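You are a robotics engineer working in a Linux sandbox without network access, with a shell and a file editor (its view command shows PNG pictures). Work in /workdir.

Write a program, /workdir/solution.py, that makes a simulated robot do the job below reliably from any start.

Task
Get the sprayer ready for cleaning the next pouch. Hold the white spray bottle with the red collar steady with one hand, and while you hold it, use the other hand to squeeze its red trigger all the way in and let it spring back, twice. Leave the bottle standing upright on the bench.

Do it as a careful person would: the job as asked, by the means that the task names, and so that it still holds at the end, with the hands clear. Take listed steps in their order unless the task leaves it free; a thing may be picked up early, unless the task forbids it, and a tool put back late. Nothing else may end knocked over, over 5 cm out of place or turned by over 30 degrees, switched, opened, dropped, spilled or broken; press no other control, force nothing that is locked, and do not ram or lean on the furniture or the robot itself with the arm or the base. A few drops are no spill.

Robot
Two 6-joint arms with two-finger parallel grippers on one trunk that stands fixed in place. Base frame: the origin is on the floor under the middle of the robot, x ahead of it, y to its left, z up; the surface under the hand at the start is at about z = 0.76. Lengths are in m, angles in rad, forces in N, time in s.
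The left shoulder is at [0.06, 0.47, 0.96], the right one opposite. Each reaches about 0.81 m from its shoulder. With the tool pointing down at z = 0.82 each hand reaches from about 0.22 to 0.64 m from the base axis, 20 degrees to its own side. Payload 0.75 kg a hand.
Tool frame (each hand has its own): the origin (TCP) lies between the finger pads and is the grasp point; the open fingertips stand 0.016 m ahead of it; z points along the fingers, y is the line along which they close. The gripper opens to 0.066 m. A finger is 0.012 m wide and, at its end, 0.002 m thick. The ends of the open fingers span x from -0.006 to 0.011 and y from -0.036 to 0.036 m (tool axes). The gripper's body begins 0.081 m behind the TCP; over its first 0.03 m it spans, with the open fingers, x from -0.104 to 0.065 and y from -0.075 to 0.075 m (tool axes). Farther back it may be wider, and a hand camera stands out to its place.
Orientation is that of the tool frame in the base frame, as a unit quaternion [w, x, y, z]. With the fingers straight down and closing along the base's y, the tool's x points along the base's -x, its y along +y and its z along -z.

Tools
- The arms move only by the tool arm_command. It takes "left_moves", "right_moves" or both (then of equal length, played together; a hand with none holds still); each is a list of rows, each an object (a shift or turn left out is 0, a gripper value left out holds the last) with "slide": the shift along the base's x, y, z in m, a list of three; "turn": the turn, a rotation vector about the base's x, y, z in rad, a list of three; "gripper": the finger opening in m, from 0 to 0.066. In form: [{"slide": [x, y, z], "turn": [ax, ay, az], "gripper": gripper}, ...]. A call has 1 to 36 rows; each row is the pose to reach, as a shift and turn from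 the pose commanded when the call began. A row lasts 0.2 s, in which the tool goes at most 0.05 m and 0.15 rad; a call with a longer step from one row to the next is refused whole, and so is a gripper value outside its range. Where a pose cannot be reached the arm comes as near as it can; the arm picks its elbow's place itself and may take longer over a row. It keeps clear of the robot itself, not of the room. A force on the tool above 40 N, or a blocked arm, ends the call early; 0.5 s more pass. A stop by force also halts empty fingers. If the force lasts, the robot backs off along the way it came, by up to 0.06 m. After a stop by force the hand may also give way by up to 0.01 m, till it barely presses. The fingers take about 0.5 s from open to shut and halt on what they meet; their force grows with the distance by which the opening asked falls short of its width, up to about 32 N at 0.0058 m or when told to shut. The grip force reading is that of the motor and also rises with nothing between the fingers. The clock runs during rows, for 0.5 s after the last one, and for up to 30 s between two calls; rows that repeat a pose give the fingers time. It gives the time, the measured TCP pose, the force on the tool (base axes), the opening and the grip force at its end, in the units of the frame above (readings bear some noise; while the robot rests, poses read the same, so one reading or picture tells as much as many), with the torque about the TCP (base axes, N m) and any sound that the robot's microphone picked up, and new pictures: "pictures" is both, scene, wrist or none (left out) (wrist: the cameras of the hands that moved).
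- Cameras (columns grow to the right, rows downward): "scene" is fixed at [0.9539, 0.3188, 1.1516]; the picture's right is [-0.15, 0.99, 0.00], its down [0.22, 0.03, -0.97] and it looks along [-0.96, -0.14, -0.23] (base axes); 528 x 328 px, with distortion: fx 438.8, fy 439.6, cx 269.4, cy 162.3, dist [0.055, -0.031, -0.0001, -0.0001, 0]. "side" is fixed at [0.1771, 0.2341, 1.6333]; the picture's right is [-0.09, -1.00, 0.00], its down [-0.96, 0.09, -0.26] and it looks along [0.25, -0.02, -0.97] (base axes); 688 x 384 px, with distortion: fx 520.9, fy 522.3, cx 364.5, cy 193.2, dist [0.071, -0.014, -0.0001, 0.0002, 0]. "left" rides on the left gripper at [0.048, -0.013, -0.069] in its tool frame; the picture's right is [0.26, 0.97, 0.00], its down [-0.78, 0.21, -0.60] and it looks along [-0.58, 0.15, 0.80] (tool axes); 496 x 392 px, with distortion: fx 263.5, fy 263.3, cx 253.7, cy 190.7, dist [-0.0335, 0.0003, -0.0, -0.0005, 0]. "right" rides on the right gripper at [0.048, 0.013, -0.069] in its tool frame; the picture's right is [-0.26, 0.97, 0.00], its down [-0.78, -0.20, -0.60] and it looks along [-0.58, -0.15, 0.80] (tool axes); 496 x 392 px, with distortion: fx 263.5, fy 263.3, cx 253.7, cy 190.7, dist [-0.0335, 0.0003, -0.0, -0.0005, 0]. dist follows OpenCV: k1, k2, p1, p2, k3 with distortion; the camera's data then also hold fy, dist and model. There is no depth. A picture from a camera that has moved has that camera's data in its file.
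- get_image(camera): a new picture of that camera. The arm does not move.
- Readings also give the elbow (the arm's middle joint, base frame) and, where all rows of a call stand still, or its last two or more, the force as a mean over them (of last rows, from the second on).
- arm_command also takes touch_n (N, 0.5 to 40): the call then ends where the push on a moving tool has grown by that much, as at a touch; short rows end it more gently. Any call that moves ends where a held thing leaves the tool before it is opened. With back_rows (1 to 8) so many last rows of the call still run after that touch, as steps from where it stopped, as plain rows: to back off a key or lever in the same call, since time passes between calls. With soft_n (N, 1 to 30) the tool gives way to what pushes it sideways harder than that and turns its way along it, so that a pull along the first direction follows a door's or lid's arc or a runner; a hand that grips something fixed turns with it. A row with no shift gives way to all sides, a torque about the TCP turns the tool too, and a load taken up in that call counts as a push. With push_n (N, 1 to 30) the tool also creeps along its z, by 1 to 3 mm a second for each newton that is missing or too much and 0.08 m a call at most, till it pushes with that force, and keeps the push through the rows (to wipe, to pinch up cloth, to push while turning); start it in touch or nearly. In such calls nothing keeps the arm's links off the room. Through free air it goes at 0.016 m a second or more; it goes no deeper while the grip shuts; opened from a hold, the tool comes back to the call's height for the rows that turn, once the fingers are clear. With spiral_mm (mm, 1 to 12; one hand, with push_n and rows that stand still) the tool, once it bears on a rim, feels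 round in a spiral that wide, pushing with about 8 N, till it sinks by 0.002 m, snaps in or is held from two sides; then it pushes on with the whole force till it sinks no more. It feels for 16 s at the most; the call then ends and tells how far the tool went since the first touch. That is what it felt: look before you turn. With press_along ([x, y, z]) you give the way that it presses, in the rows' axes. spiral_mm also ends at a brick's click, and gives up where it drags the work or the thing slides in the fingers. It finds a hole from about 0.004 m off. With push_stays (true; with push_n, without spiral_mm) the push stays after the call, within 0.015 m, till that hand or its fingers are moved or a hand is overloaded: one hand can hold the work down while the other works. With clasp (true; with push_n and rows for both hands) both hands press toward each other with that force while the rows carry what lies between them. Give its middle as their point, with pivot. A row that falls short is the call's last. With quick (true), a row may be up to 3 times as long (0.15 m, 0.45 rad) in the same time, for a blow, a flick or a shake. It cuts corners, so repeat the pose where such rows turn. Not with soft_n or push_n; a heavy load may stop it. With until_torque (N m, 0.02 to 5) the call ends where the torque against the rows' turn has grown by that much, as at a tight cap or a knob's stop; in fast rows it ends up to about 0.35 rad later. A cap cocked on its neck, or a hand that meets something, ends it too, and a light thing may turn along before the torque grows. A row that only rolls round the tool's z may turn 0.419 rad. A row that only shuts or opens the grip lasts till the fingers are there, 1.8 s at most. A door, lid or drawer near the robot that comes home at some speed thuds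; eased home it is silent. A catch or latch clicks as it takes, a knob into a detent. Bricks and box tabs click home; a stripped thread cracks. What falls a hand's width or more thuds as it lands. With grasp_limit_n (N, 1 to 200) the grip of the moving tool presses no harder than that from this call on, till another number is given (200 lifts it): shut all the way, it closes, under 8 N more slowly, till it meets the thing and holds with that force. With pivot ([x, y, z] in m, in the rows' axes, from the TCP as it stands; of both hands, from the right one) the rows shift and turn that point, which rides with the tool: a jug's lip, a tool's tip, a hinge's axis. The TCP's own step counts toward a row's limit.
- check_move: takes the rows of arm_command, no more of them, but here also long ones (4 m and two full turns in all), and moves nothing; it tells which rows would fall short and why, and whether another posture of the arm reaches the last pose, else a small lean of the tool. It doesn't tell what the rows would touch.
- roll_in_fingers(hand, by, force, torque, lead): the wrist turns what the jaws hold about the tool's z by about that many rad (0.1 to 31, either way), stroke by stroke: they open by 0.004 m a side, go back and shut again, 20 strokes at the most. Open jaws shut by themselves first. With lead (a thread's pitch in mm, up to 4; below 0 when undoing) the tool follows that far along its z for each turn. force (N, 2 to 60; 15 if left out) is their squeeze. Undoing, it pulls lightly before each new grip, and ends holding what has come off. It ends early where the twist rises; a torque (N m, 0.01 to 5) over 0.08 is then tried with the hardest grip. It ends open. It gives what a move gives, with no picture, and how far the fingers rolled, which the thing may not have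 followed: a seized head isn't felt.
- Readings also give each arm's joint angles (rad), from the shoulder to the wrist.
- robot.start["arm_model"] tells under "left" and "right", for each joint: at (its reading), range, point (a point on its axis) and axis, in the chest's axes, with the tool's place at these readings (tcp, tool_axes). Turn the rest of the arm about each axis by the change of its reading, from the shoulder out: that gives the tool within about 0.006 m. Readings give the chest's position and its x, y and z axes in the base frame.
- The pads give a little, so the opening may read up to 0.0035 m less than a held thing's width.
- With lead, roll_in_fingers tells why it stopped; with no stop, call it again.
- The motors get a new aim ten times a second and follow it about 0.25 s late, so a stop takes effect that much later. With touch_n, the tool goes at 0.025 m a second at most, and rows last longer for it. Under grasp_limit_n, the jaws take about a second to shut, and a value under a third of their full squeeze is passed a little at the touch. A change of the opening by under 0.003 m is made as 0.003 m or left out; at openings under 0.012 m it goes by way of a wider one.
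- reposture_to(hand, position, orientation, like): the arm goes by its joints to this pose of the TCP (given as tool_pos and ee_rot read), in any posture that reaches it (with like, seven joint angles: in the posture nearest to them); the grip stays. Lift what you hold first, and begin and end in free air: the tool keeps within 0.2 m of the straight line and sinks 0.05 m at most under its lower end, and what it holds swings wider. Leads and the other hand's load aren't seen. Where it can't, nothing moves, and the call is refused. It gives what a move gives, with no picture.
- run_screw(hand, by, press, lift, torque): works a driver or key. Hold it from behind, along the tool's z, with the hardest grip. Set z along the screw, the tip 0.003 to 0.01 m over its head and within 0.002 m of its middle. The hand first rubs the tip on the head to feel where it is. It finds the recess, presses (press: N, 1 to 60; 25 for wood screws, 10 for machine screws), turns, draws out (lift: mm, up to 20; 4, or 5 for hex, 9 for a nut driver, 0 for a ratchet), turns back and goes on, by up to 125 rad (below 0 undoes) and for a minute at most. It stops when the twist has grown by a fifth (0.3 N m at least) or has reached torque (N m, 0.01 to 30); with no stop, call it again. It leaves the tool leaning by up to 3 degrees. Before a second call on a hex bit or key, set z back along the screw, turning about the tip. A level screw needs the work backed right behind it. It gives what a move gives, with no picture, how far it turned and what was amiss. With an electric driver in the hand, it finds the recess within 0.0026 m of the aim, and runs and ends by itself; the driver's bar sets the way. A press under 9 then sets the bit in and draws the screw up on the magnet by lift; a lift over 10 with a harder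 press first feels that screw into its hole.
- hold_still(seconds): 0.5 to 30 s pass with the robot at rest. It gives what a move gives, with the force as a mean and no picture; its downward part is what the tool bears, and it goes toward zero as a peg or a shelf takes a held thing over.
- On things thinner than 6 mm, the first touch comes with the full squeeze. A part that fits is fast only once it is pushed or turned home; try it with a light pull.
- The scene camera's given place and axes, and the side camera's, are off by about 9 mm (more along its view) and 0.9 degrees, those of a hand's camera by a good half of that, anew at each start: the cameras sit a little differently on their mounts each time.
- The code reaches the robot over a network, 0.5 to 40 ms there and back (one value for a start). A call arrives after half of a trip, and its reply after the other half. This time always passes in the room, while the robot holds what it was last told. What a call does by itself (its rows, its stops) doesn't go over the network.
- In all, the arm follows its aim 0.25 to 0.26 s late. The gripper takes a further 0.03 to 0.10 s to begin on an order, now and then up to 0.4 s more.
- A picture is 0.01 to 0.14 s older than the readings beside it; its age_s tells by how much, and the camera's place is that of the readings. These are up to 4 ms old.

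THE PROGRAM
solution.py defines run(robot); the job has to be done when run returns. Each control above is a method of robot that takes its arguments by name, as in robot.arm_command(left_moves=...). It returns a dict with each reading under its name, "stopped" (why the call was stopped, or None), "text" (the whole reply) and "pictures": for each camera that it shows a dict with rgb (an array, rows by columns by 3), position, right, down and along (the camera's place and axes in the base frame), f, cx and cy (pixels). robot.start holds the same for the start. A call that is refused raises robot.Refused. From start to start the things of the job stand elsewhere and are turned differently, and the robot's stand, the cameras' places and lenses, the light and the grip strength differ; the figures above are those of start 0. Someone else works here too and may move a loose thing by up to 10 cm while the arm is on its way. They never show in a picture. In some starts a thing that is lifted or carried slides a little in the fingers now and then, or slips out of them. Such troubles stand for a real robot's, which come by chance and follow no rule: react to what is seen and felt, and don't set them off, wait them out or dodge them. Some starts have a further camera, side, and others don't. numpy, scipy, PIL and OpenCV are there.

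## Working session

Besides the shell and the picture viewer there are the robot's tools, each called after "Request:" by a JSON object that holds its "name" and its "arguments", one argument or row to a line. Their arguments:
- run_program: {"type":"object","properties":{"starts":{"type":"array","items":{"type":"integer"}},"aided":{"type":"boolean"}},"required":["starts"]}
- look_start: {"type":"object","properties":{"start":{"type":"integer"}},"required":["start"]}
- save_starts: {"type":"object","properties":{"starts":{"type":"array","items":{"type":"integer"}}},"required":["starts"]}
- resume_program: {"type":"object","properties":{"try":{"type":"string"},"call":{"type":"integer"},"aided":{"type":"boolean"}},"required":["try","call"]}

Start 0 reads:
time: 0.0
left_tool_pos: [0.3742, 0.3835, 1.0632]
left_ee_rot: [-0.005, 0.001, 1.0, 0.003]
left_ft_force: [0.0, 0.7, 0.7]
left_moment: [0.0, 0.04, -0.01]
left_grip_width: 0.066
left_grasp_force: 0.2
left_joint angles: [0.269, -0.105, 0.0, 1.681, -0.002, 1.576, 0.267]
left_elbow: [0.0868, 0.4631, 1.2649]
right_tool_pos: [0.2893, 0.0172, 1.0199]
right_ee_rot: [-0.003, -0.001, 1.0, -0.006]
right_ft_force: [-0.6, -2.3, -1.2]
right_moment: [0.04, -0.06, 0.0]
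right_grip_width: 0.066
right_grasp_force: 0.2
right_joint angles: [1.131, 0.796, 0.0, 0.463, 0.002, 1.899, 1.127]
right_elbow: [0.1691, -0.2381, 1.1271]
chest position: [-0.0001, 0.0002, 0.9599]
chest axes: [[1.0, -0.0002, 0.0], [0.0002, 1.0, 0.0], [0.0, 0.0, 1.0]]
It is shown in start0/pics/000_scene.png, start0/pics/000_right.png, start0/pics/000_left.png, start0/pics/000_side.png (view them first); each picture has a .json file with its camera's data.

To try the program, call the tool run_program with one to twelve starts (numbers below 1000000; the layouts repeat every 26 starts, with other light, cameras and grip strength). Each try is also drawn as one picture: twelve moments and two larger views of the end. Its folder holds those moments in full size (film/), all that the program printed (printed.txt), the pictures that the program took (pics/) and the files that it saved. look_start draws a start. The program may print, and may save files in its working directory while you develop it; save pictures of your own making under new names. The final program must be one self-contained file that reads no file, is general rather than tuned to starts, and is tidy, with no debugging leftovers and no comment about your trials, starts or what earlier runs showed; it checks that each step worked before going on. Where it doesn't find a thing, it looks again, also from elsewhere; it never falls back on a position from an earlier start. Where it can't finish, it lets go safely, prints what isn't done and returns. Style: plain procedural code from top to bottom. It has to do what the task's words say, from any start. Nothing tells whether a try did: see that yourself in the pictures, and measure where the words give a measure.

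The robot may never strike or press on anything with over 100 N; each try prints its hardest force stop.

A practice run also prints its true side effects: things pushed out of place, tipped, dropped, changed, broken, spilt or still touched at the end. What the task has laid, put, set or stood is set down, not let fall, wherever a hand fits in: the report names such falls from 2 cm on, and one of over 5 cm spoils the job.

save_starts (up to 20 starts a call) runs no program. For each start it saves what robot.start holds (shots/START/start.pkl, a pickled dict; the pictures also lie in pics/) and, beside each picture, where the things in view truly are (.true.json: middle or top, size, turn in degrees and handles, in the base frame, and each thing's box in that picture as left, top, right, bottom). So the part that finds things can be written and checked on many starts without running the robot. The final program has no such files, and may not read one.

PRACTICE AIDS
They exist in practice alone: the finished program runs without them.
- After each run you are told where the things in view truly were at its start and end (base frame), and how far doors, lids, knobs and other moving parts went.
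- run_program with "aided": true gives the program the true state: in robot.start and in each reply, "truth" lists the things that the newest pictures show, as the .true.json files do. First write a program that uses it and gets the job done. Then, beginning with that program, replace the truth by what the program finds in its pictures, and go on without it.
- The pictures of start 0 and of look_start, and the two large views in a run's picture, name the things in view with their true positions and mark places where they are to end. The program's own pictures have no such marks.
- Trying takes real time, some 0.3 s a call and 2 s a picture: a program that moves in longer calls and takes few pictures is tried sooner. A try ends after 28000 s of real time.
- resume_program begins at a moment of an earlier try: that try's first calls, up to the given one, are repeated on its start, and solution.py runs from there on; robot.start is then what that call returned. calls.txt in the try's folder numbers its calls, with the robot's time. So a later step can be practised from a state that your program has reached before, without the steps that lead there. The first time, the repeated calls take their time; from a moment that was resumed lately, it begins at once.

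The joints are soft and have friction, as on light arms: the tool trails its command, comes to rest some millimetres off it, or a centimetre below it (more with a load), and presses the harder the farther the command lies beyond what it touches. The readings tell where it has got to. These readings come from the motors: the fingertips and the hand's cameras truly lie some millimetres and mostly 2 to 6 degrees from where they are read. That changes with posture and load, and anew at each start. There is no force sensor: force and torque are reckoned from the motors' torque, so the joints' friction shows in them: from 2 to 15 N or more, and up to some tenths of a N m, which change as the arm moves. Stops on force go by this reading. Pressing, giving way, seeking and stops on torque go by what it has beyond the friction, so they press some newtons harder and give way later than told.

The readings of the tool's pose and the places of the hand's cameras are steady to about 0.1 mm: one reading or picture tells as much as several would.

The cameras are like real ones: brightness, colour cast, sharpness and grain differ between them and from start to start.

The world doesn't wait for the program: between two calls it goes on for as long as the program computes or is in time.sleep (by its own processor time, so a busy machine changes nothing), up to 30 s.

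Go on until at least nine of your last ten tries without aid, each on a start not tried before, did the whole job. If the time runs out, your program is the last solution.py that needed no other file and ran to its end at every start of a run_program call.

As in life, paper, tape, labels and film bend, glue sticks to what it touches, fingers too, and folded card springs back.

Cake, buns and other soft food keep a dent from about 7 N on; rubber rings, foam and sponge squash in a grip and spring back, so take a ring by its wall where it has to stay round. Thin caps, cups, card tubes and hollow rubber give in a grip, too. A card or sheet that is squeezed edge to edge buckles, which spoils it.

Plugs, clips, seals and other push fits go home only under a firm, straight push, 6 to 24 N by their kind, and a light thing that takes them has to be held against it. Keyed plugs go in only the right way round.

```bash
cd /workdir && ls -laR . | head -50 && cat start0/pics/*.json; nproc; free -g; python3 -c "import cv2, scipy, numpy; print(cv2.__version__, scipy.__version__, numpy.__version__)"; pip list 2>/dev/null
```

```text
.:
total 16
drwxr-xr-x  4 agent agent 4096 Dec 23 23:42 .
drwxr-xr-x 22 root  root  4096 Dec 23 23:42 ..
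drwxr-xr-x  2 agent agent 4096 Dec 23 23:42 pics
drwxr-xr-x  3 agent agent 4096 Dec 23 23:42 start0

./pics:
total 8
drwxr-xr-x 2 agent agent 4096 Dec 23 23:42 .
drwxr-xr-x 4 agent agent 4096 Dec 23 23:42 ..

./start0:
total 12
drwxr-xr-x 3 agent agent 4096 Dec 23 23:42 .
drwxr-xr-x 4 agent agent 4096 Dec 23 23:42 ..
drwxr-xr-x 2 agent agent 4096 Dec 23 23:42 pics

./start0/pics:
total 1224
drwxr-xr-x 2 agent agent   4096 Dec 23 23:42 .
drwxr-xr-x 3 agent agent   4096 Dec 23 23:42 ..
-rw-r--r-- 1 agent agent    274 Jan  1  1970 000_left.json
-rw-r--r-- 1 agent agent 270588 Jan  1  1970 000_left.png
-rw-r--r-- 1 agent agent    275 Jan  1  1970 000_right.json
-rw-r--r-- 1 agent agent 287395 Jan  1  1970 000_right.png
-rw-r--r-- 1 agent agent    276 Jan  1  1970 000_scene.json
-rw-r--r-- 1 agent agent 248731 Jan  1  1970 000_scene.png
-rw-r--r-- 1 agent agent    276 Jan  1  1970 000_side.json
-rw-r--r-- 1 agent agent 411449 Jan  1  1970 000_side.png
{"position": [0.3274, 0.3712, 1.1334], "right": [-0.2544, 0.967, 0.0071], "down": [0.7812, 0.2011, 0.5909], "along": [0.5701, 0.1559, -0.8067], "f": 263.5, "cx": 253.7, "cy": 190.7, "fy": 263.3, "dist": [-0.0335, 0.0003, -0.0, -0.0005, 0], "model": "radial", "age_s": 0.039}{"position": [0.2418, 0.0314, 1.0897], "right": [0.2542, 0.967, -0.0136], "down": [0.7797, -0.1965, 0.5945], "along": [0.5722, -0.1617, -0.804], "f": 263.5, "cx": 253.7, "cy": 190.7, "fy": 263.3, "dist": [-0.0335, 0.0003, -0.0, -0.0005, 0], "model": "radial", "age_s": 0.051}{"position": [0.9539, 0.3188, 1.1516], "right": [-0.1466, 0.9892, 0.0], "down": [0.2231, 0.0331, -0.9742], "along": [-0.9637, -0.1428, -0.2255], "f": 438.8, "cx": 269.4, "cy": 162.3, "fy": 439.6, "dist": [0.055, -0.031, -0.0001, -0.0001, 0], "model": "radial", "age_s": 0.079}{"position": [0.1771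, 0.2341, 1.6333], "right": [-0.0943, -0.9955, 0.0], "down": [-0.9626, 0.0911, -0.2552], "along": [0.2541, -0.0241, -0.9669], "f": 520.9, "cx": 364.5, "cy": 193.2, "fy": 522.3, "dist": [0.071, -0.014, -0.0001, 0.0002, 0], "model": "radial", "age_s": 0.084}2
               total        used        free      shared  buff/cache   available
Mem:               3           0           3           0           0           3
Swap:              0           0           0
4.12.0 1.16.1 2.3.5
```

View /workdir/start0/pics/000_scene.png

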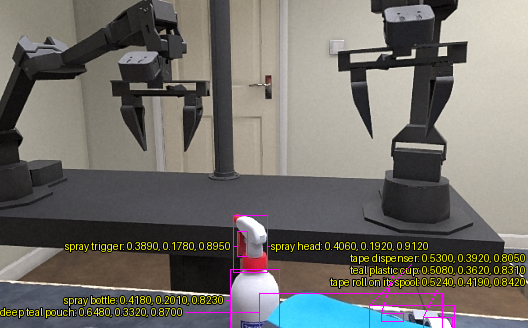

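View /workdir/start0/pics/000_right.png

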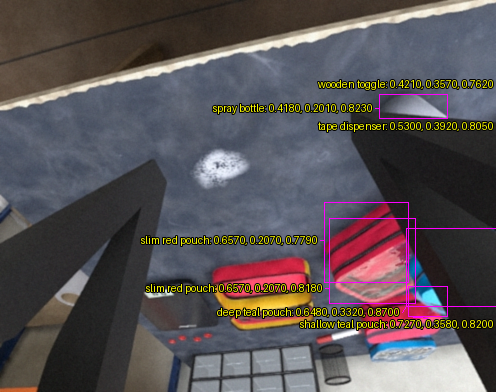

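View /workdir/start0/pics/000_left.png

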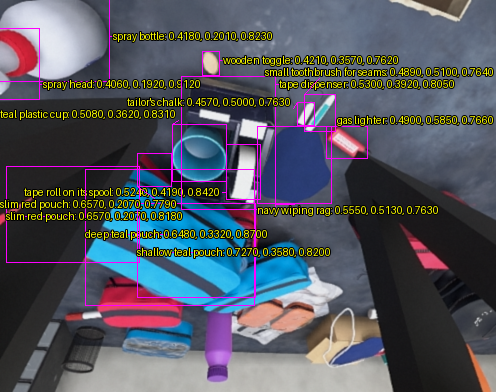

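View /workdir/start0/pics/000_side.png

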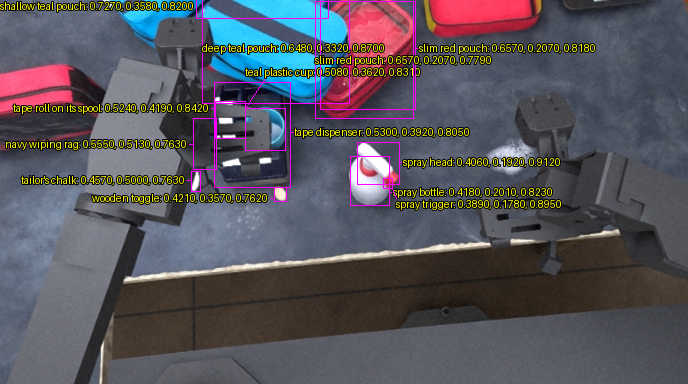

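Request:
{"name": "save_starts", "arguments": {
  "starts": [0,1,2,3,4,5,6,7,8,9,10,11,12,13,14,15,16,17,18,19]
}}

```text
shots/0: start.pkl, pics/000_scene.true.json, pics/000_right.true.json, pics/000_left.true.json, pics/000_side.true.json
shots/1: start.pkl, pics/000_scene.true.json, pics/000_right.true.json, pics/000_left.true.json, pics/000_side.true.json
shots/2: start.pkl, pics/000_scene.true.json, pics/000_right.true.json, pics/000_left.true.json, pics/000_side.true.json
shots/3: start.pkl, pics/000_scene.true.json, pics/000_right.true.json, pics/000_left.true.json, pics/000_side.true.json
shots/4: start.pkl, pics/000_scene.true.json, pics/000_right.true.json, pics/000_left.true.json, pics/000_side.true.json
shots/5: start.pkl, pics/000_scene.true.json, pics/000_right.true.json, pics/000_left.true.json, pics/000_side.true.json
shots/6: start.pkl, pics/000_scene.true.json, pics/000_right.true.json, pics/000_left.true.json, pics/000_side.true.json
shots/7: start.pkl, pics/000_scene.true.json, pics/000_right.true.json, pics/000_left.true.json, pics/000_side.true.json
shots/8: start.pkl, pics/000_scene.true.json, pics/000_right.true.json, pics/000_left.true.json, pics/000_side.true.json
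shots/9: start.pkl, pics/000_scene.true.json, pics/000_right.true.json, pics/000_left.true.json, pics/000_side.true.json
shots/10: start.pkl, pics/000_scene.true.json, pics/000_right.true.json, pics/000_left.true.json, pics/000_side.true.json
shots/11: start.pkl, pics/000_scene.true.json, pics/000_right.true.json, pics/000_left.true.json, pics/000_side.true.json
shots/12: start.pkl, pics/000_scene.true.json, pics/000_right.true.json, pics/000_left.true.json, pics/000_side.true.json
shots/13: start.pkl, pics/000_scene.true.json, pics/000_right.true.json, pics/000_left.true.json, pics/000_side.true.json
shots/14: start.pkl, pics/000_scene.true.json, pics/000_right.true.json, pics/000_left.true.json, pics/000_side.true.json
shots/15: start.pkl, pics/000_scene.true.json, pics/000_right.true.json, pics/000_left.true.json, pics/000_side.true.json
shots/16: start.pkl, pics/000_scene.true.json, pics/000_right.true.json, pics/000_left.true.json, pics/000_side.true.json
shots/17: start.pkl, pics/000_scene.true.json, pics/000_right.true.json, pics/000_left.true.json, pics/000_side.true.json
shots/18: start.pkl, pics/000_scene.true.json, pics/000_right.true.json, pics/000_left.true.json, pics/000_side.true.json
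shots/19: start.pkl, pics/000_scene.true.json, pics/000_right.true.json, pics/000_left.true.json, pics/000_side.true.json
```

```bash
cd /workdir && ls shots/0 shots/0/pics && cat shots/0/pics/000_side.true.json; python3 -c "
import pickle
d=pickle.load(open('shots/0/start.pkl','rb'))
for k,v in d.items():
    if k!='pictures': print(k, repr(v))
for k,v in d['pictures'].items(): print(k, {a:(b if a!='rgb' else b.shape) for a,b in v.items()})
"
```

```text
shots/0:
pics
start.pkl

shots/0/pics:
000_left.json
000_left.png
000_left.true.json
000_right.json
000_right.png
000_right.true.json
000_scene.json
000_scene.png
000_scene.true.json
000_side.json
000_side.png
000_side.true.json
{"time_s": 0.0, "things": [{"name": "spray bottle", "centre": [0.418, 0.201, 0.823], "size": [0.067, 0.067, 0.126], "yaw": -141.0, "tilt": 0, "foot_top_z": [0.76, 0.886], "box": [350, 156, 389, 205]}, {"name": "spray trigger", "centre": [0.389, 0.178, 0.895], "moves": "turns", "axis": [0.63, -0.78, 0.0], "pivot": [0.391, 0.179, 0.918], "now": -0.0, "shut_open": [0.0, 20.0], "box": [383, 178, 392, 188]}, {"name": "spray head", "centre": [0.406, 0.192, 0.912], "size": [0.074, 0.032, 0.051], "yaw": -141.0, "tilt": 0, "foot_top_z": [0.886, 0.937], "box": [357, 142, 399, 184]}, {"name": "tape roll on its spool", "centre": [0.524, 0.419, 0.842], "size": [0.069, 0.069, 0.045], "yaw": 94.0, "tilt": 90, "foot_top_z": [0.807, 0.876], "box": [215, 101, 245, 138]}, {"name": "teal plastic cup", "centre": [0.508, 0.362, 0.831], "size": [0.064, 0.062, 0.046], "yaw": -90.0, "tilt": 0, "foot_top_z": [0.808, 0.854], "box": [245, 108, 285, 150]}, {"name": "wooden toggle", "centre": [0.421, 0.357, 0.762], "size": [0.028, 0.019, 0.004], "yaw": -152.0, "tilt": 0, "foot_top_z": [0.76, 0.764], "box": [274, 187, 286,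 201]}, {"name": "tape dispenser", "centre": [0.53, 0.392, 0.805], "size": [0.108, 0.182, 0.091], "yaw": -90.0, "tilt": 0, "foot_top_z": [0.76, 0.851], "box": [214, 82, 290, 187]}, {"name": "tailor's chalk", "centre": [0.457, 0.5, 0.763], "size": [0.034, 0.012, 0.006], "yaw": -10.0, "tilt": 0, "foot_top_z": [0.76, 0.766], "box": [191, 171, 200, 191]}, {"name": "deep teal pouch", "centre": [0.648, 0.332, 0.87], "corners": [[0.756, 0.389, 0.867], [0.637, 0.45, 0.858], [0.545, 0.273, 0.893], [0.654, 0.216, 0.872]], "top_z": 0.92, "box": [202, -8, 349, 103]}, {"name": "small toothbrush for seams", "centre": [0.489, 0.51, 0.764], "size": [0.138, 0.012, 0.009], "yaw": -16.0, "tilt": 0, "foot_top_z": [0.76, 0.769]}, {"name": "navy wiping rag", "centre": [0.555, 0.513, 0.763], "corners": [[0.607, 0.567, 0.761], [0.499, 0.544, 0.761], [0.489, 0.476, 0.761], [0.601, 0.45, 0.761]], "top_z": 0.77, "own_corners": [[0.484, 0.532, 0.763], [0.489, 0.476, 0.761], [0.601, 0.45, 0.761], [0.607, 0.567, 0.761]], "lies_open": 1.0, "box": [193, 118, 216, 169]}, {"name": "gas lighter", "centre": [0.49, 0.585, 0.766], "size": [0.081, 0.023, 0.012], "yaw": -111.0, "tilt": 0, "foot_top_z": [0.76, 0.772]}, {"name": "slim red pouch", "centre": [0.657, 0.207, 0.818], "corners": [[0.762, 0.175, 0.822], [0.641, 0.319, 0.822], [0.551, 0.243, 0.811], [0.671, 0.098, 0.811]], "top_z": 0.837, "box": [320, -7, 415, 109]}, {"name": "shallow teal pouch", "centre": [0.727, 0.358, 0.82], "corners": [[0.837, 0.324, 0.814], [0.714, 0.466, 0.831], [0.622, 0.393, 0.821], [0.744, 0.245, 0.818]], "top_z": 0.848, "box": [196, -8, 328, 18]}, {"name": "slim red pouch", "centre": [0.657, 0.207, 0.779], "corners": [[0.764, 0.196, 0.761], [0.641, 0.32, 0.785], [0.55, 0.243, 0.773], [0.671, 0.1, 0.773]], "top_z": 0.798, "box":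 [315, 1, 413, 118]}]}stopped None
text 'time: 0.0\nleft_tool_pos: [0.3742, 0.3835, 1.0632]\nleft_ee_rot: [-0.005, 0.001, 1.0, 0.003]\nleft_ft_force: [0.0, 0.7, 0.7]\nleft_moment: [0.0, 0.04, -0.01]\nleft_grip_width: 0.066\nleft_grasp_force: 0.2\nleft_joint angles: [0.269, -0.105, 0.0, 1.681, -0.002, 1.576, 0.267]\nleft_elbow: [0.0868, 0.4631, 1.2649]\nright_tool_pos: [0.2893, 0.0172, 1.0199]\nright_ee_rot: [-0.003, -0.001, 1.0, -0.006]\nright_ft_force: [-0.6, -2.3, -1.2]\nright_moment: [0.04, -0.06, 0.0]\nright_grip_width: 0.066\nright_grasp_force: 0.2\nright_joint angles: [1.131, 0.796, 0.0, 0.463, 0.002, 1.899, 1.127]\nright_elbow: [0.1691, -0.2381, 1.1271]\nchest position: [-0.0001, 0.0002, 0.9599]\nchest axes: [[1.0, -0.0002, 0.0], [0.0002, 1.0, 0.0], [0.0, 0.0, 1.0]]'
time 0.0
left_tool_pos [0.3742, 0.3835, 1.0632]
left_ee_rot [-0.005, 0.001, 1.0, 0.003]
left_ft_force [0.0, 0.7, 0.7]
left_moment [0.0, 0.04, -0.01]
left_grip_width 0.066
left_grasp_force 0.2
left_joint angles [0.269, -0.105, 0.0, 1.681, -0.002, 1.576, 0.267]
left_elbow [0.0868, 0.4631, 1.2649]
right_tool_pos [0.2893, 0.0172, 1.0199]
right_ee_rot [-0.003, -0.001, 1.0, -0.006]
right_ft_force [-0.6, -2.3, -1.2]
right_moment [0.04, -0.06, 0.0]
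right_grip_width 0.066
right_grasp_force 0.2
right_joint angles [1.131, 0.796, 0.0, 0.463, 0.002, 1.899, 1.127]
right_elbow [0.1691, -0.2381, 1.1271]
chest position [-0.0001, 0.0002, 0.9599]
chest axes [[1.0, -0.0002, 0.0], [0.0002, 1.0, 0.0], [0.0, 0.0, 1.0]]
arm_model {'left': {'at': [0.2693, -0.10472, 0.0, 1.68093, -0.00157, 1.57673, 0.26686], 'range': [[-3.05433, 3.05433], [-1.81514, 1.22173], [0.0, 0.0], [0.03491, 3.10669], [-3.05433, 3.05433], [-1.8326, 2.19911], [-3.05433, 3.05433]], 'point': [[0.06, 0.47, -0.048], [0.06, 0.47, 0.0], [0.06, 0.47, 0.0], [0.0868, 0.4626, 0.3046], [0.2796, 0.4094, 0.3035], [0.376, 0.3828, 0.303], [0.3749, 0.3832, 0.1982]], 'axis': [[0.0, 0.0, -1.0], [0.2661, 0.964, 0.0], [0.0, 0.0, 0.0], [0.2661, 0.964, 0.0], [-0.9639, 0.2661, 0.0054], [0.2661, 0.964, 0.0016], [0.0104, -0.0045, 0.9999]], 'slides': [False, False, False, False, False, False, False], 'tcp': [0.374, 0.3837, 0.1032], 'tool_axes': [[-1.0, 0.0016, 0.0096], [0.0017, 1.0, 0.0045], [-0.0096, 0.0045, -0.9999]]}, 'right': {'at': [1.13062, 0.79552, 0.0, 0.46269, 0.0014, 1.89839, 1.12836], 'range': [[-3.05433, 3.05433], [-1.81514, 1.22173], [0.0, 0.0], [0.03491, 3.10669], [-3.05433, 3.05433], [-1.8326, 2.19911], [-3.05433, 3.05433]], 'point': [[0.06, -0.47, -0.0481], [0.06, -0.47, 0.0], [0.06, -0.47, 0.0], [0.1691, -0.2384, 0.1674], [0.2502, -0.0663, 0.2289], [0.2907, 0.0198, 0.2597], [0.2899, 0.0184, 0.155]], 'axis': [[0.0, 0.0, 1.0], [-0.9047, 0.4261, 0.0], [0.0, 0.0, 0.0], [-0.9047, 0.4261, 0.0], [0.4055, 0.8608, 0.3075], [-0.9049, 0.4257, 0.0014], [-0.0077, -0.0131, -0.9999]], 'slides': [False, False, False, False, False, False, False], 'tcp': [0.2893, 0.0172, 0.06], 'tool_axes': [[-1.0, -0.0019, 0.0069], [-0.002, 0.9999, -0.0131], [-0.0069, -0.0131, -0.9999]]}}
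scene {'position': array([0.9539, 0.3188, 1.1516]), 'right': array([-0.1466,  0.9892,  0.    ]), 'down': array([ 0.2231,  0.0331, -0.9742]), 'along': array([-0.9637, -0.1428, -0.2255]), 'f': 438.8, 'cx': 269.4, 'cy': 162.3, 'fy': 439.6, 'dist': array([ 0.055 , -0.031 , -0.0001, -0.0001,  0.    ]), 'model': 'radial', 'age_s': 0.079, 'rgb': (328, 528, 3)}
right {'position': array([0.2418, 0.0314, 1.0897]), 'right': array([ 0.2542,  0.967 , -0.0136]), 'down': array([ 0.7797, -0.1965,  0.5945]), 'along': array([ 0.5722, -0.1617, -0.804 ]), 'f': 263.5, 'cx': 253.7, 'cy': 190.7, 'fy': 263.3, 'dist': array([-0.0335,  0.0003, -0.    , -0.0005,  0.    ]), 'model': 'radial', 'age_s': 0.051, 'rgb': (392, 496, 3)}
left {'position': array([0.3274, 0.3712, 1.1334]), 'right': array([-0.2544,  0.967 ,  0.0071]), 'down': array([0.7812, 0.2011, 0.5909]), 'along': array([ 0.5701,  0.1559, -0.8067]), 'f': 263.5, 'cx': 253.7, 'cy': 190.7, 'fy': 263.3, 'dist': array([-0.0335,  0.0003, -0.    , -0.0005,  0.    ]), 'model': 'radial', 'age_s': 0.039, 'rgb': (392, 496, 3)}
side {'position': array([0.1771, 0.2341, 1.6333]), 'right': array([-0.0943, -0.9955,  0.    ]), 'down': array([-0.9626,  0.0911, -0.2552]), 'along': array([ 0.2541, -0.0241, -0.9669]), 'f': 520.9, 'cx': 364.5, 'cy': 193.2, 'fy': 522.3, 'dist': array([ 0.071 , -0.014 , -0.0001,  0.0002,  0.    ]), 'model': 'radial', 'age_s': 0.084, 'rgb': (384, 688, 3)}
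```

Request:
{"name": "save_starts", "arguments": {
  "starts": [20,21,22,23,24,25,26,27,28,29,30,31,32,33,34,35,36,37,38,39]
}}

```text
shots/20: start.pkl, pics/000_scene.true.json, pics/000_right.true.json, pics/000_left.true.json, pics/000_side.true.json
shots/21: start.pkl, pics/000_scene.true.json, pics/000_right.true.json, pics/000_left.true.json, pics/000_side.true.json
shots/22: start.pkl, pics/000_scene.true.json, pics/000_right.true.json, pics/000_left.true.json, pics/000_side.true.json
shots/23: start.pkl, pics/000_scene.true.json, pics/000_right.true.json, pics/000_left.true.json, pics/000_side.true.json
shots/24: start.pkl, pics/000_scene.true.json, pics/000_right.true.json, pics/000_left.true.json, pics/000_side.true.json
shots/25: start.pkl, pics/000_scene.true.json, pics/000_right.true.json, pics/000_left.true.json, pics/000_side.true.json
shots/26: start.pkl, pics/000_scene.true.json, pics/000_right.true.json, pics/000_left.true.json, pics/000_side.true.json
shots/27: start.pkl, pics/000_scene.true.json, pics/000_right.true.json, pics/000_left.true.json, pics/000_side.true.json
shots/28: start.pkl, pics/000_scene.true.json, pics/000_right.true.json, pics/000_left.true.json, pics/000_side.true.json
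shots/29: start.pkl, pics/000_scene.true.json, pics/000_right.true.json, pics/000_left.true.json, pics/000_side.true.json
shots/30: start.pkl, pics/000_scene.true.json, pics/000_right.true.json, pics/000_left.true.json, pics/000_side.true.json
shots/31: start.pkl, pics/000_scene.true.json, pics/000_right.true.json, pics/000_left.true.json, pics/000_side.true.json
shots/32: start.pkl, pics/000_scene.true.json, pics/000_right.true.json, pics/000_left.true.json, pics/000_side.true.json
shots/33: start.pkl, pics/000_scene.true.json, pics/000_right.true.json, pics/000_left.true.json, pics/000_side.true.json
shots/34: start.pkl, pics/000_scene.true.json, pics/000_right.true.json, pics/000_left.true.json, pics/000_side.true.json
shots/35: start.pkl, pics/000_scene.true.json, pics/000_right.true.json, pics/000_left.true.json, pics/000_side.true.json
shots/36: start.pkl, pics/000_scene.true.json, pics/000_right.true.json, pics/000_left.true.json, pics/000_side.true.json
shots/37: start.pkl, pics/000_scene.true.json, pics/000_right.true.json, pics/000_left.true.json, pics/000_side.true.json
shots/38: start.pkl, pics/000_scene.true.json, pics/000_right.true.json, pics/000_left.true.json, pics/000_side.true.json
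shots/39: start.pkl, pics/000_scene.true.json, pics/000_right.true.json, pics/000_left.true.json, pics/000_side.true.json
```

```bash
cd /workdir && mkdir -p dev && cat > dev/common.py <<'E'
import pickle, json, glob, numpy as np, cv2
def load(s):
    d=pickle.load(open(f'/workdir/shots/{s}/start.pkl','rb'))
    th={}
    allt=[]
    for f in glob.glob(f'/workdir/shots/{s}/pics/*.true.json'):
        for t in json.load(open(f))['things']:
            key=(t['name'],tuple(t.get('centre',t.get('top',[]))))
            if key not in [k for k,_ in allt]: allt.append((key,t))
            th[t['name']]=t
    return d,th,[t for _,t in allt]
E
cd dev; python3 -c "
from common import *
for s in range(40):
    d,th,al=load(s)
    b=th.get('spray bottle',{});h=th.get('spray head',{});t=th.get('spray trigger',{})
    print(s,list(d['pictures'])[3:],b.get('centre'),b.get('size'),b.get('yaw'),b.get('foot_top_z'),h.get('size'),h.get('foot_top_z'),t.get('centre'),t.get('pivot'),t.get('shut_open'))
for s in range(40):
    d,th,al=load(s)
    print(s,d['left_tool_pos'],d['right_tool_pos'],d['chest position'],d['pictures']['scene']['position'],d['pictures']['scene']['along'],d['pictures']['scene']['f'],d['pictures']['scene']['rgb'].shape,d['pictures']['left']['f'],d['pictures']['left']['rgb'].shape)
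"
```

```text
0 ['side'] [0.418, 0.201, 0.823] [0.067, 0.067, 0.126] -141.0 [0.76, 0.886] [0.074, 0.032, 0.051] [0.886, 0.937] [0.389, 0.178, 0.895] [0.391, 0.179, 0.918] [0.0, 20.0]
1 ['side'] [0.4, -0.1, 0.823] [0.067, 0.067, 0.126] -145.0 [0.76, 0.886] [0.074, 0.032, 0.051] [0.886, 0.937] [0.369, -0.121, 0.895] [0.371, -0.12, 0.918] [0.0, 20.0]
2 ['side'] [0.346, 0.247, 0.823] [0.067, 0.067, 0.126] -54.0 [0.76, 0.886] [0.074, 0.032, 0.051] [0.886, 0.937] [0.368, 0.217, 0.895] [0.367, 0.219, 0.918] [0.0, 20.0]
3 ['side'] [0.415, 0.211, 0.823] [0.067, 0.067, 0.126] -92.0 [0.76, 0.886] [0.074, 0.032, 0.051] [0.886, 0.937] [0.414, 0.174, 0.895] [0.414, 0.176, 0.918] [0.0, 20.0]
4 ['side'] [0.391, 0.006, 0.823] [0.067, 0.067, 0.126] 31.0 [0.76, 0.886] [0.074, 0.032, 0.051] [0.886, 0.937] [0.423, 0.025, 0.895] [0.421, 0.024, 0.918] [0.0, 20.0]
5 ['side'] [0.35, 0.138, 0.823] [0.067, 0.067, 0.126] -47.0 [0.76, 0.886] [0.074, 0.032, 0.051] [0.886, 0.937] [0.375, 0.111, 0.895] [0.374, 0.112, 0.918] [0.0, 20.0]
6 ['side'] [0.43, 0.198, 0.823] [0.067, 0.067, 0.126] -154.0 [0.76, 0.886] [0.074, 0.032, 0.051] [0.886, 0.937] [0.397, 0.182, 0.895] [0.399, 0.183, 0.918] [0.0, 20.0]
7 ['side'] [0.364, 0.172, 0.823] [0.067, 0.067, 0.126] -176.0 [0.76, 0.886] [0.074, 0.032, 0.051] [0.886, 0.937] [0.327, 0.169, 0.895] [0.329, 0.17, 0.918] [0.0, 20.0]
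8 ['side'] [0.345, 0.056, 0.823] [0.067, 0.067, 0.126] 81.0 [0.76, 0.886] [0.074, 0.032, 0.051] [0.886, 0.937] [0.351, 0.093, 0.895] [0.351, 0.09, 0.918] [0.0, 20.0]
9 ['side'] [0.357, 0.0, 0.823] [0.067, 0.067, 0.126] 72.0 [0.76, 0.886] [0.074, 0.032, 0.051] [0.886, 0.937] [0.368, 0.035, 0.895] [0.368, 0.033, 0.918] [0.0, 20.0]
10 ['side'] [0.379, 0.127, 0.823] [0.067, 0.067, 0.126] -1.0 [0.76, 0.886] [0.074, 0.032, 0.051] [0.886, 0.937] [0.416, 0.127, 0.895] [0.414, 0.127, 0.918] [0.0, 20.0]
11 ['side'] [0.337, 0.101, 0.823] [0.067, 0.067, 0.126] 168.0 [0.76, 0.886] [0.074, 0.032, 0.051] [0.886, 0.937] [0.301, 0.108, 0.895] [0.303, 0.108, 0.918] [0.0, 20.0]
12 ['side'] [0.38, -0.058, 0.823] [0.067, 0.067, 0.126] 40.0 [0.76, 0.886] [0.074, 0.032, 0.051] [0.886, 0.937] [0.409, -0.034, 0.895] [0.407, -0.036, 0.918] [0.0, 20.0]
13 ['side'] [0.384, 0.222, 0.823] [0.067, 0.067, 0.126] 170.0 [0.76, 0.886] [0.074, 0.032, 0.051] [0.886, 0.937] [0.347, 0.229, 0.895] [0.35, 0.228, 0.918] [0.0, 20.0]
14 ['side'] [0.369, 0.012, 0.823] [0.067, 0.067, 0.126] -46.0 [0.76, 0.886] [0.074, 0.032, 0.051] [0.886, 0.937] [0.395, -0.015, 0.895] [0.393, -0.013, 0.918] [0.0, 20.0]
15 ['side'] [0.347, 0.232, 0.823] [0.067, 0.067, 0.126] 161.0 [0.76, 0.886] [0.074, 0.032, 0.051] [0.886, 0.937] [0.312, 0.244, 0.895] [0.314, 0.243, 0.918] [0.0, 20.0]
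16 ['side'] [0.304, 0.132, 0.823] [0.067, 0.067, 0.126] -54.0 [0.76, 0.886] [0.074, 0.032, 0.051] [0.886, 0.937] [0.326, 0.102, 0.895] [0.325, 0.104, 0.918] [0.0, 20.0]
17 ['side'] [0.313, 0.222, 0.823] [0.067, 0.067, 0.126] -101.0 [0.76, 0.886] [0.074, 0.032, 0.051] [0.886, 0.937] [0.306, 0.186, 0.895] [0.306, 0.188, 0.918] [0.0, 20.0]
18 ['side'] [0.356, 0.207, 0.823] [0.067, 0.067, 0.126] 130.0 [0.76, 0.886] [0.074, 0.032, 0.051] [0.886, 0.937] [0.332, 0.236, 0.895] [0.334, 0.234, 0.918] [0.0, 20.0]
19 ['side'] [0.363, -0.073, 0.823] [0.067, 0.067, 0.126] 22.0 [0.76, 0.886] [0.074, 0.032, 0.051] [0.886, 0.937] [0.397, -0.059, 0.895] [0.395, -0.06, 0.918] [0.0, 20.0]
20 ['side'] [0.287, 0.213, 0.823] [0.067, 0.067, 0.126] 67.0 [0.76, 0.886] [0.074, 0.032, 0.051] [0.886, 0.937] [0.302, 0.247, 0.895] [0.301, 0.245, 0.918] [0.0, 20.0]
21 ['side'] [0.362, 0.071, 0.823] [0.067, 0.067, 0.126] -152.0 [0.76, 0.886] [0.074, 0.032, 0.051] [0.886, 0.937] [0.329, 0.054, 0.895] [0.331, 0.055, 0.918] [0.0, 20.0]
22 ['side'] [0.5, 0.049, 0.823] [0.067, 0.067, 0.126] -33.0 [0.76, 0.886] [0.074, 0.032, 0.051] [0.886, 0.937] [0.531, 0.029, 0.895] [0.529, 0.03, 0.918] [0.0, 20.0]
23 ['side'] [0.293, 0.211, 0.823] [0.067, 0.067, 0.126] -134.0 [0.76, 0.886] [0.074, 0.032, 0.051] [0.886, 0.937] [0.267, 0.184, 0.895] [0.269, 0.186, 0.918] [0.0, 20.0]
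24 ['side'] [0.297, 0.087, 0.823] [0.067, 0.067, 0.126] -179.0 [0.76, 0.886] [0.074, 0.032, 0.051] [0.886, 0.937] [0.26, 0.087, 0.895] [0.262, 0.087, 0.918] [0.0, 20.0]
25 ['side'] [0.346, 0.083, 0.823] [0.067, 0.067, 0.126] -48.0 [0.76, 0.886] [0.074, 0.032, 0.051] [0.886, 0.937] [0.371, 0.055, 0.895] [0.369, 0.057, 0.918] [0.0, 20.0]
26 ['side'] [0.418, 0.201, 0.823] [0.067, 0.067, 0.126] -141.0 [0.76, 0.886] [0.074, 0.032, 0.051] [0.886, 0.937] [0.389, 0.178, 0.895] [0.391, 0.179, 0.918] [0.0, 20.0]
27 ['side'] [0.4, -0.1, 0.823] [0.067, 0.067, 0.126] -145.0 [0.76, 0.886] [0.074, 0.032, 0.051] [0.886, 0.937] [0.369, -0.121, 0.895] [0.371, -0.12, 0.918] [0.0, 20.0]
28 ['side'] [0.346, 0.247, 0.823] [0.067, 0.067, 0.126] -54.0 [0.76, 0.886] [0.074, 0.032, 0.051] [0.886, 0.937] [0.368, 0.217, 0.895] [0.367, 0.219, 0.918] [0.0, 20.0]
29 ['side'] [0.415, 0.211, 0.823] [0.067, 0.067, 0.126] -92.0 [0.76, 0.886] [0.074, 0.032, 0.051] [0.886, 0.937] [0.414, 0.174, 0.895] [0.414, 0.176, 0.918] [0.0, 20.0]
30 ['side'] [0.391, 0.006, 0.823] [0.067, 0.067, 0.126] 31.0 [0.76, 0.886] [0.074, 0.032, 0.051] [0.886, 0.937] [0.423, 0.025, 0.895] [0.421, 0.024, 0.918] [0.0, 20.0]
31 ['side'] [0.35, 0.138, 0.823] [0.067, 0.067, 0.126] -47.0 [0.76, 0.886] [0.074, 0.032, 0.051] [0.886, 0.937] [0.375, 0.111, 0.895] [0.374, 0.112, 0.918] [0.0, 20.0]
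32 ['side'] [0.43, 0.198, 0.823] [0.067, 0.067, 0.126] -154.0 [0.76, 0.886] [0.074, 0.032, 0.051] [0.886, 0.937] [0.397, 0.182, 0.895] [0.399, 0.183, 0.918] [0.0, 20.0]
33 ['side'] [0.364, 0.172, 0.823] [0.067, 0.067, 0.126] -176.0 [0.76, 0.886] [0.074, 0.032, 0.051] [0.886, 0.937] [0.327, 0.169, 0.895] [0.329, 0.17, 0.918] [0.0, 20.0]
34 ['side'] [0.345, 0.056, 0.823] [0.067, 0.067, 0.126] 81.0 [0.76, 0.886] [0.074, 0.032, 0.051] [0.886, 0.937] [0.351, 0.093, 0.895] [0.351, 0.09, 0.918] [0.0, 20.0]
35 ['side'] [0.357, 0.0, 0.823] [0.067, 0.067, 0.126] 72.0 [0.76, 0.886] [0.074, 0.032, 0.051] [0.886, 0.937] [0.368, 0.035, 0.895] [0.368, 0.033, 0.918] [0.0, 20.0]
36 ['side'] [0.379, 0.127, 0.823] [0.067, 0.067, 0.126] -1.0 [0.76, 0.886] [0.074, 0.032, 0.051] [0.886, 0.937] [0.416, 0.127, 0.895] [0.414, 0.127, 0.918] [0.0, 20.0]
37 ['side'] [0.337, 0.101, 0.823] [0.067, 0.067, 0.126] 168.0 [0.76, 0.886] [0.074, 0.032, 0.051] [0.886, 0.937] [0.301, 0.108, 0.895] [0.303, 0.108, 0.918] [0.0, 20.0]
38 ['side'] [0.38, -0.058, 0.823] [0.067, 0.067, 0.126] 40.0 [0.76, 0.886] [0.074, 0.032, 0.051] [0.886, 0.937] [0.409, -0.034, 0.895] [0.407, -0.036, 0.918] [0.0, 20.0]
39 ['side'] [0.384, 0.222, 0.823] [0.067, 0.067, 0.126] 170.0 [0.76, 0.886] [0.074, 0.032, 0.051] [0.886, 0.937] [0.347, 0.229, 0.895] [0.35, 0.228, 0.918] [0.0, 20.0]
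0 [0.3742, 0.3835, 1.0632] [0.2893, 0.0172, 1.0199] [-0.0001, 0.0002, 0.9599] [0.9539 0.3188 1.1516] [-0.9637 -0.1428 -0.2255] 438.8 (328, 528, 3) 263.5 (392, 496, 3)
1 [0.29, 0.0164, 1.0569] [0.3071, -0.2848, 1.1252] [-0.0, -0.0, 0.96] [-0.2246 -0.4433  1.2316] [ 0.8049  0.5036 -0.3139] 438.8 (328, 528, 3) 263.5 (392, 496, 3)
2 [0.33, 0.4354, 1.0469] [0.2894, 0.018, 1.0197] [-0.0001, -0.0, 0.96] [0.875  0.0528 1.199 ] [-0.9171  0.26   -0.3022] 438.8 (328, 528, 3) 263.5 (392, 496, 3)
3 [0.3602, 0.4662, 1.1151] [0.3965, -0.4709, 1.0366] [-0.0, -0.0, 0.96] [-0.3892  0.4765  1.3451] [ 0.7594 -0.5212 -0.3895] 438.8 (328, 528, 3) 263.5 (392, 496, 3)
4 [0.3154, 0.162, 1.0612] [0.2774, -0.0858, 1.0505] [-0.0, -0.0001, 0.96] [ 0.5025 -0.5554  1.111 ] [-0.3448  0.9212 -0.1801] 438.8 (328, 528, 3) 263.5 (392, 496, 3)
5 [0.3795, 0.4209, 1.1058] [0.2886, -0.0317, 1.0553] [-0.0002, 0.0001, 0.96] [0.9345 0.3902 1.1198] [-0.9542 -0.2595 -0.1487] 438.8 (328, 528, 3) 263.5 (392, 496, 3)
6 [0.3811, 0.4445, 1.074] [0.3535, -0.0114, 1.019] [-0.0001, 0.0001, 0.9601] [0.0064 0.7849 1.1869] [ 0.5031 -0.8282 -0.2472] 438.8 (328, 528, 3) 263.5 (392, 496, 3)
7 [0.3758, 0.361, 1.0468] [0.3539, -0.0133, 1.019] [-0.0001, 0.0001, 0.96] [ 0.5815 -0.3701  1.1976] [-0.5291  0.7902 -0.3092] 438.8 (328, 528, 3) 263.5 (392, 496, 3)
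8 [0.3007, 0.1871, 1.1215] [0.3477, -0.0677, 1.0206] [0.0001, -0.0, 0.9602] [-0.2043  0.4541  1.2276] [ 0.7124 -0.6247 -0.3198] 438.8 (328, 528, 3) 263.5 (392, 496, 3)
9 [0.3198, 0.1522, 1.0586] [0.336, -0.1116, 1.021] [0.0001, -0.0, 0.9599] [0.7479 0.4034 1.1367] [-0.7382 -0.64   -0.2135] 438.8 (328, 528, 3) 263.5 (392, 496, 3)
10 [0.2995, 0.2922, 1.1513] [0.2889, -0.025, 1.0516] [0.0001, 0.0001, 0.96] [0.8322 0.3974 1.2399] [-0.8456 -0.3873 -0.3674] 438.8 (328, 528, 3) 263.5 (392, 496, 3)
11 [0.3243, 0.3315, 1.1018] [0.2867, -0.0435, 1.0838] [-0.0, 0.0, 0.9601] [0.7386 0.5695 1.1221] [-0.7331 -0.6638 -0.1481] 438.8 (328, 528, 3) 263.5 (392, 496, 3)
12 [0.2828, 0.0662, 1.0842] [0.3506, -0.2286, 1.066] [0.0, 0.0, 0.9601] [1.0825 0.4662 1.1948] [-0.8013 -0.5614 -0.207 ] 438.8 (328, 528, 3) 263.5 (392, 496, 3)
13 [0.3251, 0.3676, 1.0727] [0.3959, -0.471, 1.0366] [0.0001, 0.0, 0.9601] [-0.5096  0.1845  1.2434] [ 0.941  -0.1946 -0.2768] 438.8 (328, 528, 3) 263.5 (392, 496, 3)
14 [0.2714, 0.1027, 1.0934] [0.2733, -0.0977, 1.0962] [0.0001, 0.0, 0.9599] [ 0.5372 -0.5312  1.2259] [-0.4206  0.8378 -0.3482] 438.8 (328, 528, 3) 263.5 (392, 496, 3)
15 [0.309, 0.3691, 1.0626] [0.3959, -0.4705, 1.0364] [0.0002, 0.0001, 0.9599] [0.3605 0.764  1.3114] [-0.1287 -0.8839 -0.4496] 438.8 (328, 528, 3) 263.5 (392, 496, 3)
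16 [0.3639, 0.3784, 1.1168] [0.2888, 0.0192, 1.019] [0.0001, -0.0001, 0.9599] [-0.3549  0.489   1.2792] [ 0.8319 -0.4281 -0.353 ] 438.8 (328, 528, 3) 263.5 (392, 496, 3)
17 [0.2872, 0.4479, 1.0948] [0.3961, -0.4696, 1.0365] [0.0, -0.0, 0.96] [1.0326 0.4379 1.1685] [-0.874  -0.4487 -0.1867] 393.8 (328, 528, 3) 263.5 (392, 496, 3)
18 [0.2755, 0.3964, 1.1285] [0.396, -0.471, 1.0369] [0.0001, 0.0001, 0.9598] [1.0991 0.0654 1.3077] [-0.9237 -0.1149 -0.3654] 376.9 (328, 528, 3) 263.5 (392, 496, 3)
19 [0.3499, 0.0552, 1.0198] [0.3285, -0.2596, 1.1149] [-0.0003, 0.0002, 0.96] [0.6416 0.7781 1.2882] [-0.3892 -0.8706 -0.3011] 438.8 (328, 528, 3) 263.5 (392, 496, 3)
20 [0.2772, 0.4018, 1.1471] [0.2895, 0.019, 1.0195] [0.0001, 0.0, 0.9599] [-0.4355  0.3127  1.2277] [ 0.9418 -0.1427 -0.3043] 438.8 (328, 528, 3) 263.5 (392, 496, 3)
21 [0.3296, 0.2584, 1.1165] [0.2828, -0.064, 1.0843] [0.0002, -0.0001, 0.9601] [-0.1647  0.564   1.1811] [ 0.6583 -0.711  -0.2472] 438.8 (328, 528, 3) 263.5 (392, 496, 3)
22 [0.3233, 0.1449, 1.0222] [0.2782, -0.0823, 1.0842] [0.0001, 0.0001, 0.9601] [-0.0021 -0.4477  1.1566] [ 0.6088  0.7468 -0.2676] 438.8 (328, 528, 3) 263.5 (392, 496, 3)
23 [0.305, 0.4465, 1.1292] [0.2898, 0.0181, 1.0228] [0.0001, -0.0, 0.9602] [0.884  0.2288 1.2074] [-0.9543  0.0216 -0.2979] 438.8 (328, 528, 3) 263.5 (392, 496, 3)
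24 [0.4215, 0.398, 1.0776] [0.2897, -0.0074, 1.0196] [-0.0001, -0.0001, 0.96] [0.937  0.3265 1.1356] [-0.9717 -0.1725 -0.1611] 438.8 (328, 528, 3) 263.5 (392, 496, 3)
25 [0.3703, 0.2668, 1.074] [0.3438, -0.0846, 1.0206] [-0.0001, -0.0001, 0.9599] [-0.1097 -0.4347  1.1826] [ 0.5961  0.7583 -0.2639] 438.8 (328, 528, 3) 263.5 (392, 496, 3)
26 [0.3432, 0.3338, 1.1281] [0.2892, 0.0195, 1.0198] [0.0, 0.0001, 0.96] [0.9103 0.0845 1.249 ] [-0.8996  0.1579 -0.4073] 438.8 (328, 528, 3) 263.5 (392, 496, 3)
27 [0.2887, 0.0326, 1.0782] [0.2834, -0.2129, 1.133] [0.0001, -0.0001, 0.9599] [ 0.9148 -0.1824  1.1131] [-0.9778  0.1389 -0.1568] 438.8 (328, 528, 3) 263.5 (392, 496, 3)
28 [0.3149, 0.4118, 1.1516] [0.3961, -0.4707, 1.0371] [-0.0001, -0.0001, 0.9599] [-0.4533  0.4039  1.3393] [ 0.849  -0.3522 -0.3938] 438.8 (328, 528, 3) 263.5 (392, 496, 3)
29 [0.3036, 0.4109, 1.0502] [0.3965, -0.4709, 1.0368] [0.0001, -0.0, 0.9599] [1.0436 0.4671 1.134 ] [-0.8572 -0.4911 -0.155 ] 435.8 (328, 528, 3) 263.5 (392, 496, 3)
30 [0.2741, 0.0952, 1.0559] [0.3234, -0.1451, 1.0217] [-0.0002, -0.0001, 0.9601] [0.7102 0.4502 1.117 ] [-0.6411 -0.7441 -0.1878] 438.8 (328, 528, 3) 263.5 (392, 496, 3)
31 [0.2695, 0.2301, 1.1527] [0.2899, -0.0131, 1.0505] [0.0, -0.0001, 0.9599] [0.5828 0.6197 1.1889] [-0.476  -0.8279 -0.2966] 438.8 (328, 528, 3) 263.5 (392, 496, 3)
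32 [0.3096, 0.3419, 1.153] [0.29, -0.0011, 1.0519] [0.0, 0.0, 0.9599] [ 0.3033 -0.45    1.2509] [ 0.026   0.9334 -0.3578] 438.8 (328, 528, 3) 263.5 (392, 496, 3)
33 [0.3178, 0.3164, 1.0696] [0.2894, 0.0133, 1.0193] [0.0, -0.0, 0.9599] [ 0.6392 -0.3274  1.1824] [-0.6096  0.7377 -0.2902] 438.8 (328, 528, 3) 263.5 (392, 496, 3)
34 [0.2867, 0.2081, 1.1237] [0.337, -0.1078, 1.0215] [-0.0001, 0.0001, 0.96] [-0.2202  0.4848  1.1308] [ 0.7312 -0.6561 -0.1868] 438.8 (328, 528, 3) 263.5 (392, 496, 3)
35 [0.3676, 0.2003, 1.0218] [0.2685, -0.1093, 1.0718] [-0.0, 0.0001, 0.9601] [0.84   0.1926 1.1915] [-0.9262 -0.2263 -0.3016] 438.8 (328, 528, 3) 263.5 (392, 496, 3)
36 [0.2833, 0.2132, 1.1388] [0.3524, -0.0337, 1.0204] [0.0001, 0.0003, 0.9601] [0.5949 0.5856 1.2529] [-0.4664 -0.7841 -0.4095] 438.8 (328, 528, 3) 263.5 (392, 496, 3)
37 [0.277, 0.2214, 1.1425] [0.3537, -0.0161, 1.0199] [-0.0001, 0.0001, 0.9599] [0.605  0.5732 1.2048] [-0.5215 -0.7913 -0.3191] 438.8 (328, 528, 3) 263.5 (392, 496, 3)
38 [0.2805, 0.0737, 1.0795] [0.2881, -0.2066, 1.1076] [0.0001, -0.0001, 0.96] [ 0.4145 -0.6736  1.1489] [-0.1944  0.9552 -0.223 ] 438.8 (328, 528, 3) 263.5 (392, 496, 3)
39 [0.2914, 0.3699, 1.0696] [0.3957, -0.4712, 1.0366] [0.0, -0.0001, 0.96] [ 0.8554 -0.6416  1.2991] [-0.7016  0.6344 -0.3244] 438.8 (328, 528, 3) 263.5 (392, 496, 3)
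```

```bash
cd /workdir/dev; cat >> common.py <<'E'
def sheet(ims, cols, path, labels=None):
    h=max(i.shape[0] for i in ims); w=max(i.shape[1] for i in ims)
    rows=(len(ims)+cols-1)//cols
    out=np.zeros((rows*h,cols*w,3),np.uint8)
    for k,i in enumerate(ims):
        i=np.ascontiguousarray(i).copy()
        if labels is not None: cv2.putText(i,str(labels[k]),(4,16),0,0.55,(0,255,0),2)
        out[k//cols*h:k//cols*h+i.shape[0],k%cols*w:k%cols*w+i.shape[1]]=i
    cv2.imwrite(path,out[...,::-1])
E
python3 -c "
from common import *
D=[load(s) for s in range(26)]
sheet([d[0]['pictures']['scene']['rgb'] for d in D[:12]],3,'/tmp/a.png',list(range(12)))
sheet([d[0]['pictures']['side']['rgb'] for d in D[:12]],3,'/tmp/b.png',list(range(12)))
for s in range(40):
    d=load(s)[0]['pictures']['side']; print(s,d['position'],d['along'],d['f'])
"
```

```text
0 [0.1771 0.2341 1.6333] [ 0.2541 -0.0241 -0.9669] 520.9
1 [ 0.1201 -0.0338  1.6302] [ 0.23   -0.1836 -0.9557] 520.9
2 [0.1272 0.1406 1.6389] [ 0.1862  0.1645 -0.9686] 520.9
3 [ 1.4000e-03 -1.0720e-01  1.8544e+00] [ 0.4121  0.1107 -0.9044] 520.9
4 [0.137  0.141  1.6113] [ 0.2909 -0.1923 -0.9372] 520.9
5 [0.1076 0.0729 1.6852] [ 0.2511  0.176  -0.9518] 462.7
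6 [0.3494 0.3575 1.6628] [-0.041  -0.3024 -0.9523] 520.9
7 [0.1946 0.0283 1.6354] [ 0.1503  0.2356 -0.9602] 515.0
8 [0.1115 0.089  1.6193] [ 0.2375 -0.0126 -0.9713] 520.9
9 [0.0807 0.1384 1.5999] [ 0.329  -0.1871 -0.9256] 520.9
10 [ 0.2745 -0.0649  1.6262] [-0.0066  0.2853 -0.9584] 520.9
11 [0.3078 0.3645 1.6252] [-0.1205 -0.4332 -0.8932] 520.9
12 [ 0.1424 -0.0585  1.6208] [ 0.2119 -0.0908 -0.9731] 520.9
13 [-0.0527 -0.0854  1.7935] [ 0.4451  0.0453 -0.8943] 520.9
14 [ 0.1926 -0.0491  1.6279] [ 0.1283  0.0987 -0.9868] 520.9
15 [ 0.0021 -0.1085  1.8285] [ 0.3579  0.0616 -0.9317] 520.9
16 [0.1132 0.1349 1.6845] [ 0.1894  0.0725 -0.9792] 451.1
17 [-0.0251 -0.0206  1.8704] [ 0.3031  0.0248 -0.9527] 520.9
18 [-0.0548 -0.0891  1.8217] [ 0.4163  0.0767 -0.906 ] 520.9
19 [0.2019 0.037  1.6238] [ 0.0947 -0.1694 -0.981 ] 520.9
20 [-0.0052  0.2536  1.6522] [ 0.3533 -0.0404 -0.9346] 520.9
21 [0.1819 0.1373 1.6378] [ 0.102  -0.1732 -0.9796] 520.9
22 [ 0.2725 -0.0098  1.6221] [ 0.2234  0.0585 -0.973 ] 520.9
23 [0.0467 0.2759 1.6776] [ 0.279  -0.0527 -0.9588] 520.9
24 [0.3363 0.4064 1.6814] [-0.1936 -0.4613 -0.8659] 520.9
25 [ 7.2400e-02 -5.0000e-04  1.6289e+00] [ 0.3076  0.0988 -0.9464] 520.9
26 [0.1519 0.1854 1.6153] [ 0.2685  0.0518 -0.9619] 520.9
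27 [0.1006 0.0215 1.5978] [ 0.3177 -0.1945 -0.928 ] 520.9
28 [-0.0357  0.09    1.842 ] [ 0.3792 -0.0626 -0.9232] 520.9
29 [ 0.0288 -0.183   1.8186] [ 0.4239  0.1686 -0.8899] 520.9
30 [ 1.0577 -0.1421  1.6124] [-0.7712  0.1204 -0.6251] 520.9
31 [0.1368 0.0122 1.614 ] [ 0.1763  0.1853 -0.9667] 520.9
32 [ 0.6099 -0.1066  1.939 ] [-0.3034  0.2743 -0.9125] 520.9
33 [0.0812 0.0063 1.5925] [ 0.312   0.2177 -0.9248] 520.9
34 [0.0915 0.0439 1.6249] [ 0.2546  0.0244 -0.9667] 520.9
35 [0.0368 0.0417 1.6009] [ 0.3701 -0.0062 -0.929 ] 520.9
36 [ 0.3487 -0.1086  1.6049] [-0.1159  0.3065 -0.9448] 520.9
37 [ 0.0632 -0.0128  1.5993] [ 0.2997  0.1388 -0.9439] 520.9
38 [ 0.2126 -0.0104  1.6285] [ 0.1075 -0.0527 -0.9928] 520.9
39 [ 0.1674 -0.0884  1.8569] [ 0.1682 -0.0175 -0.9856] 520.9
```

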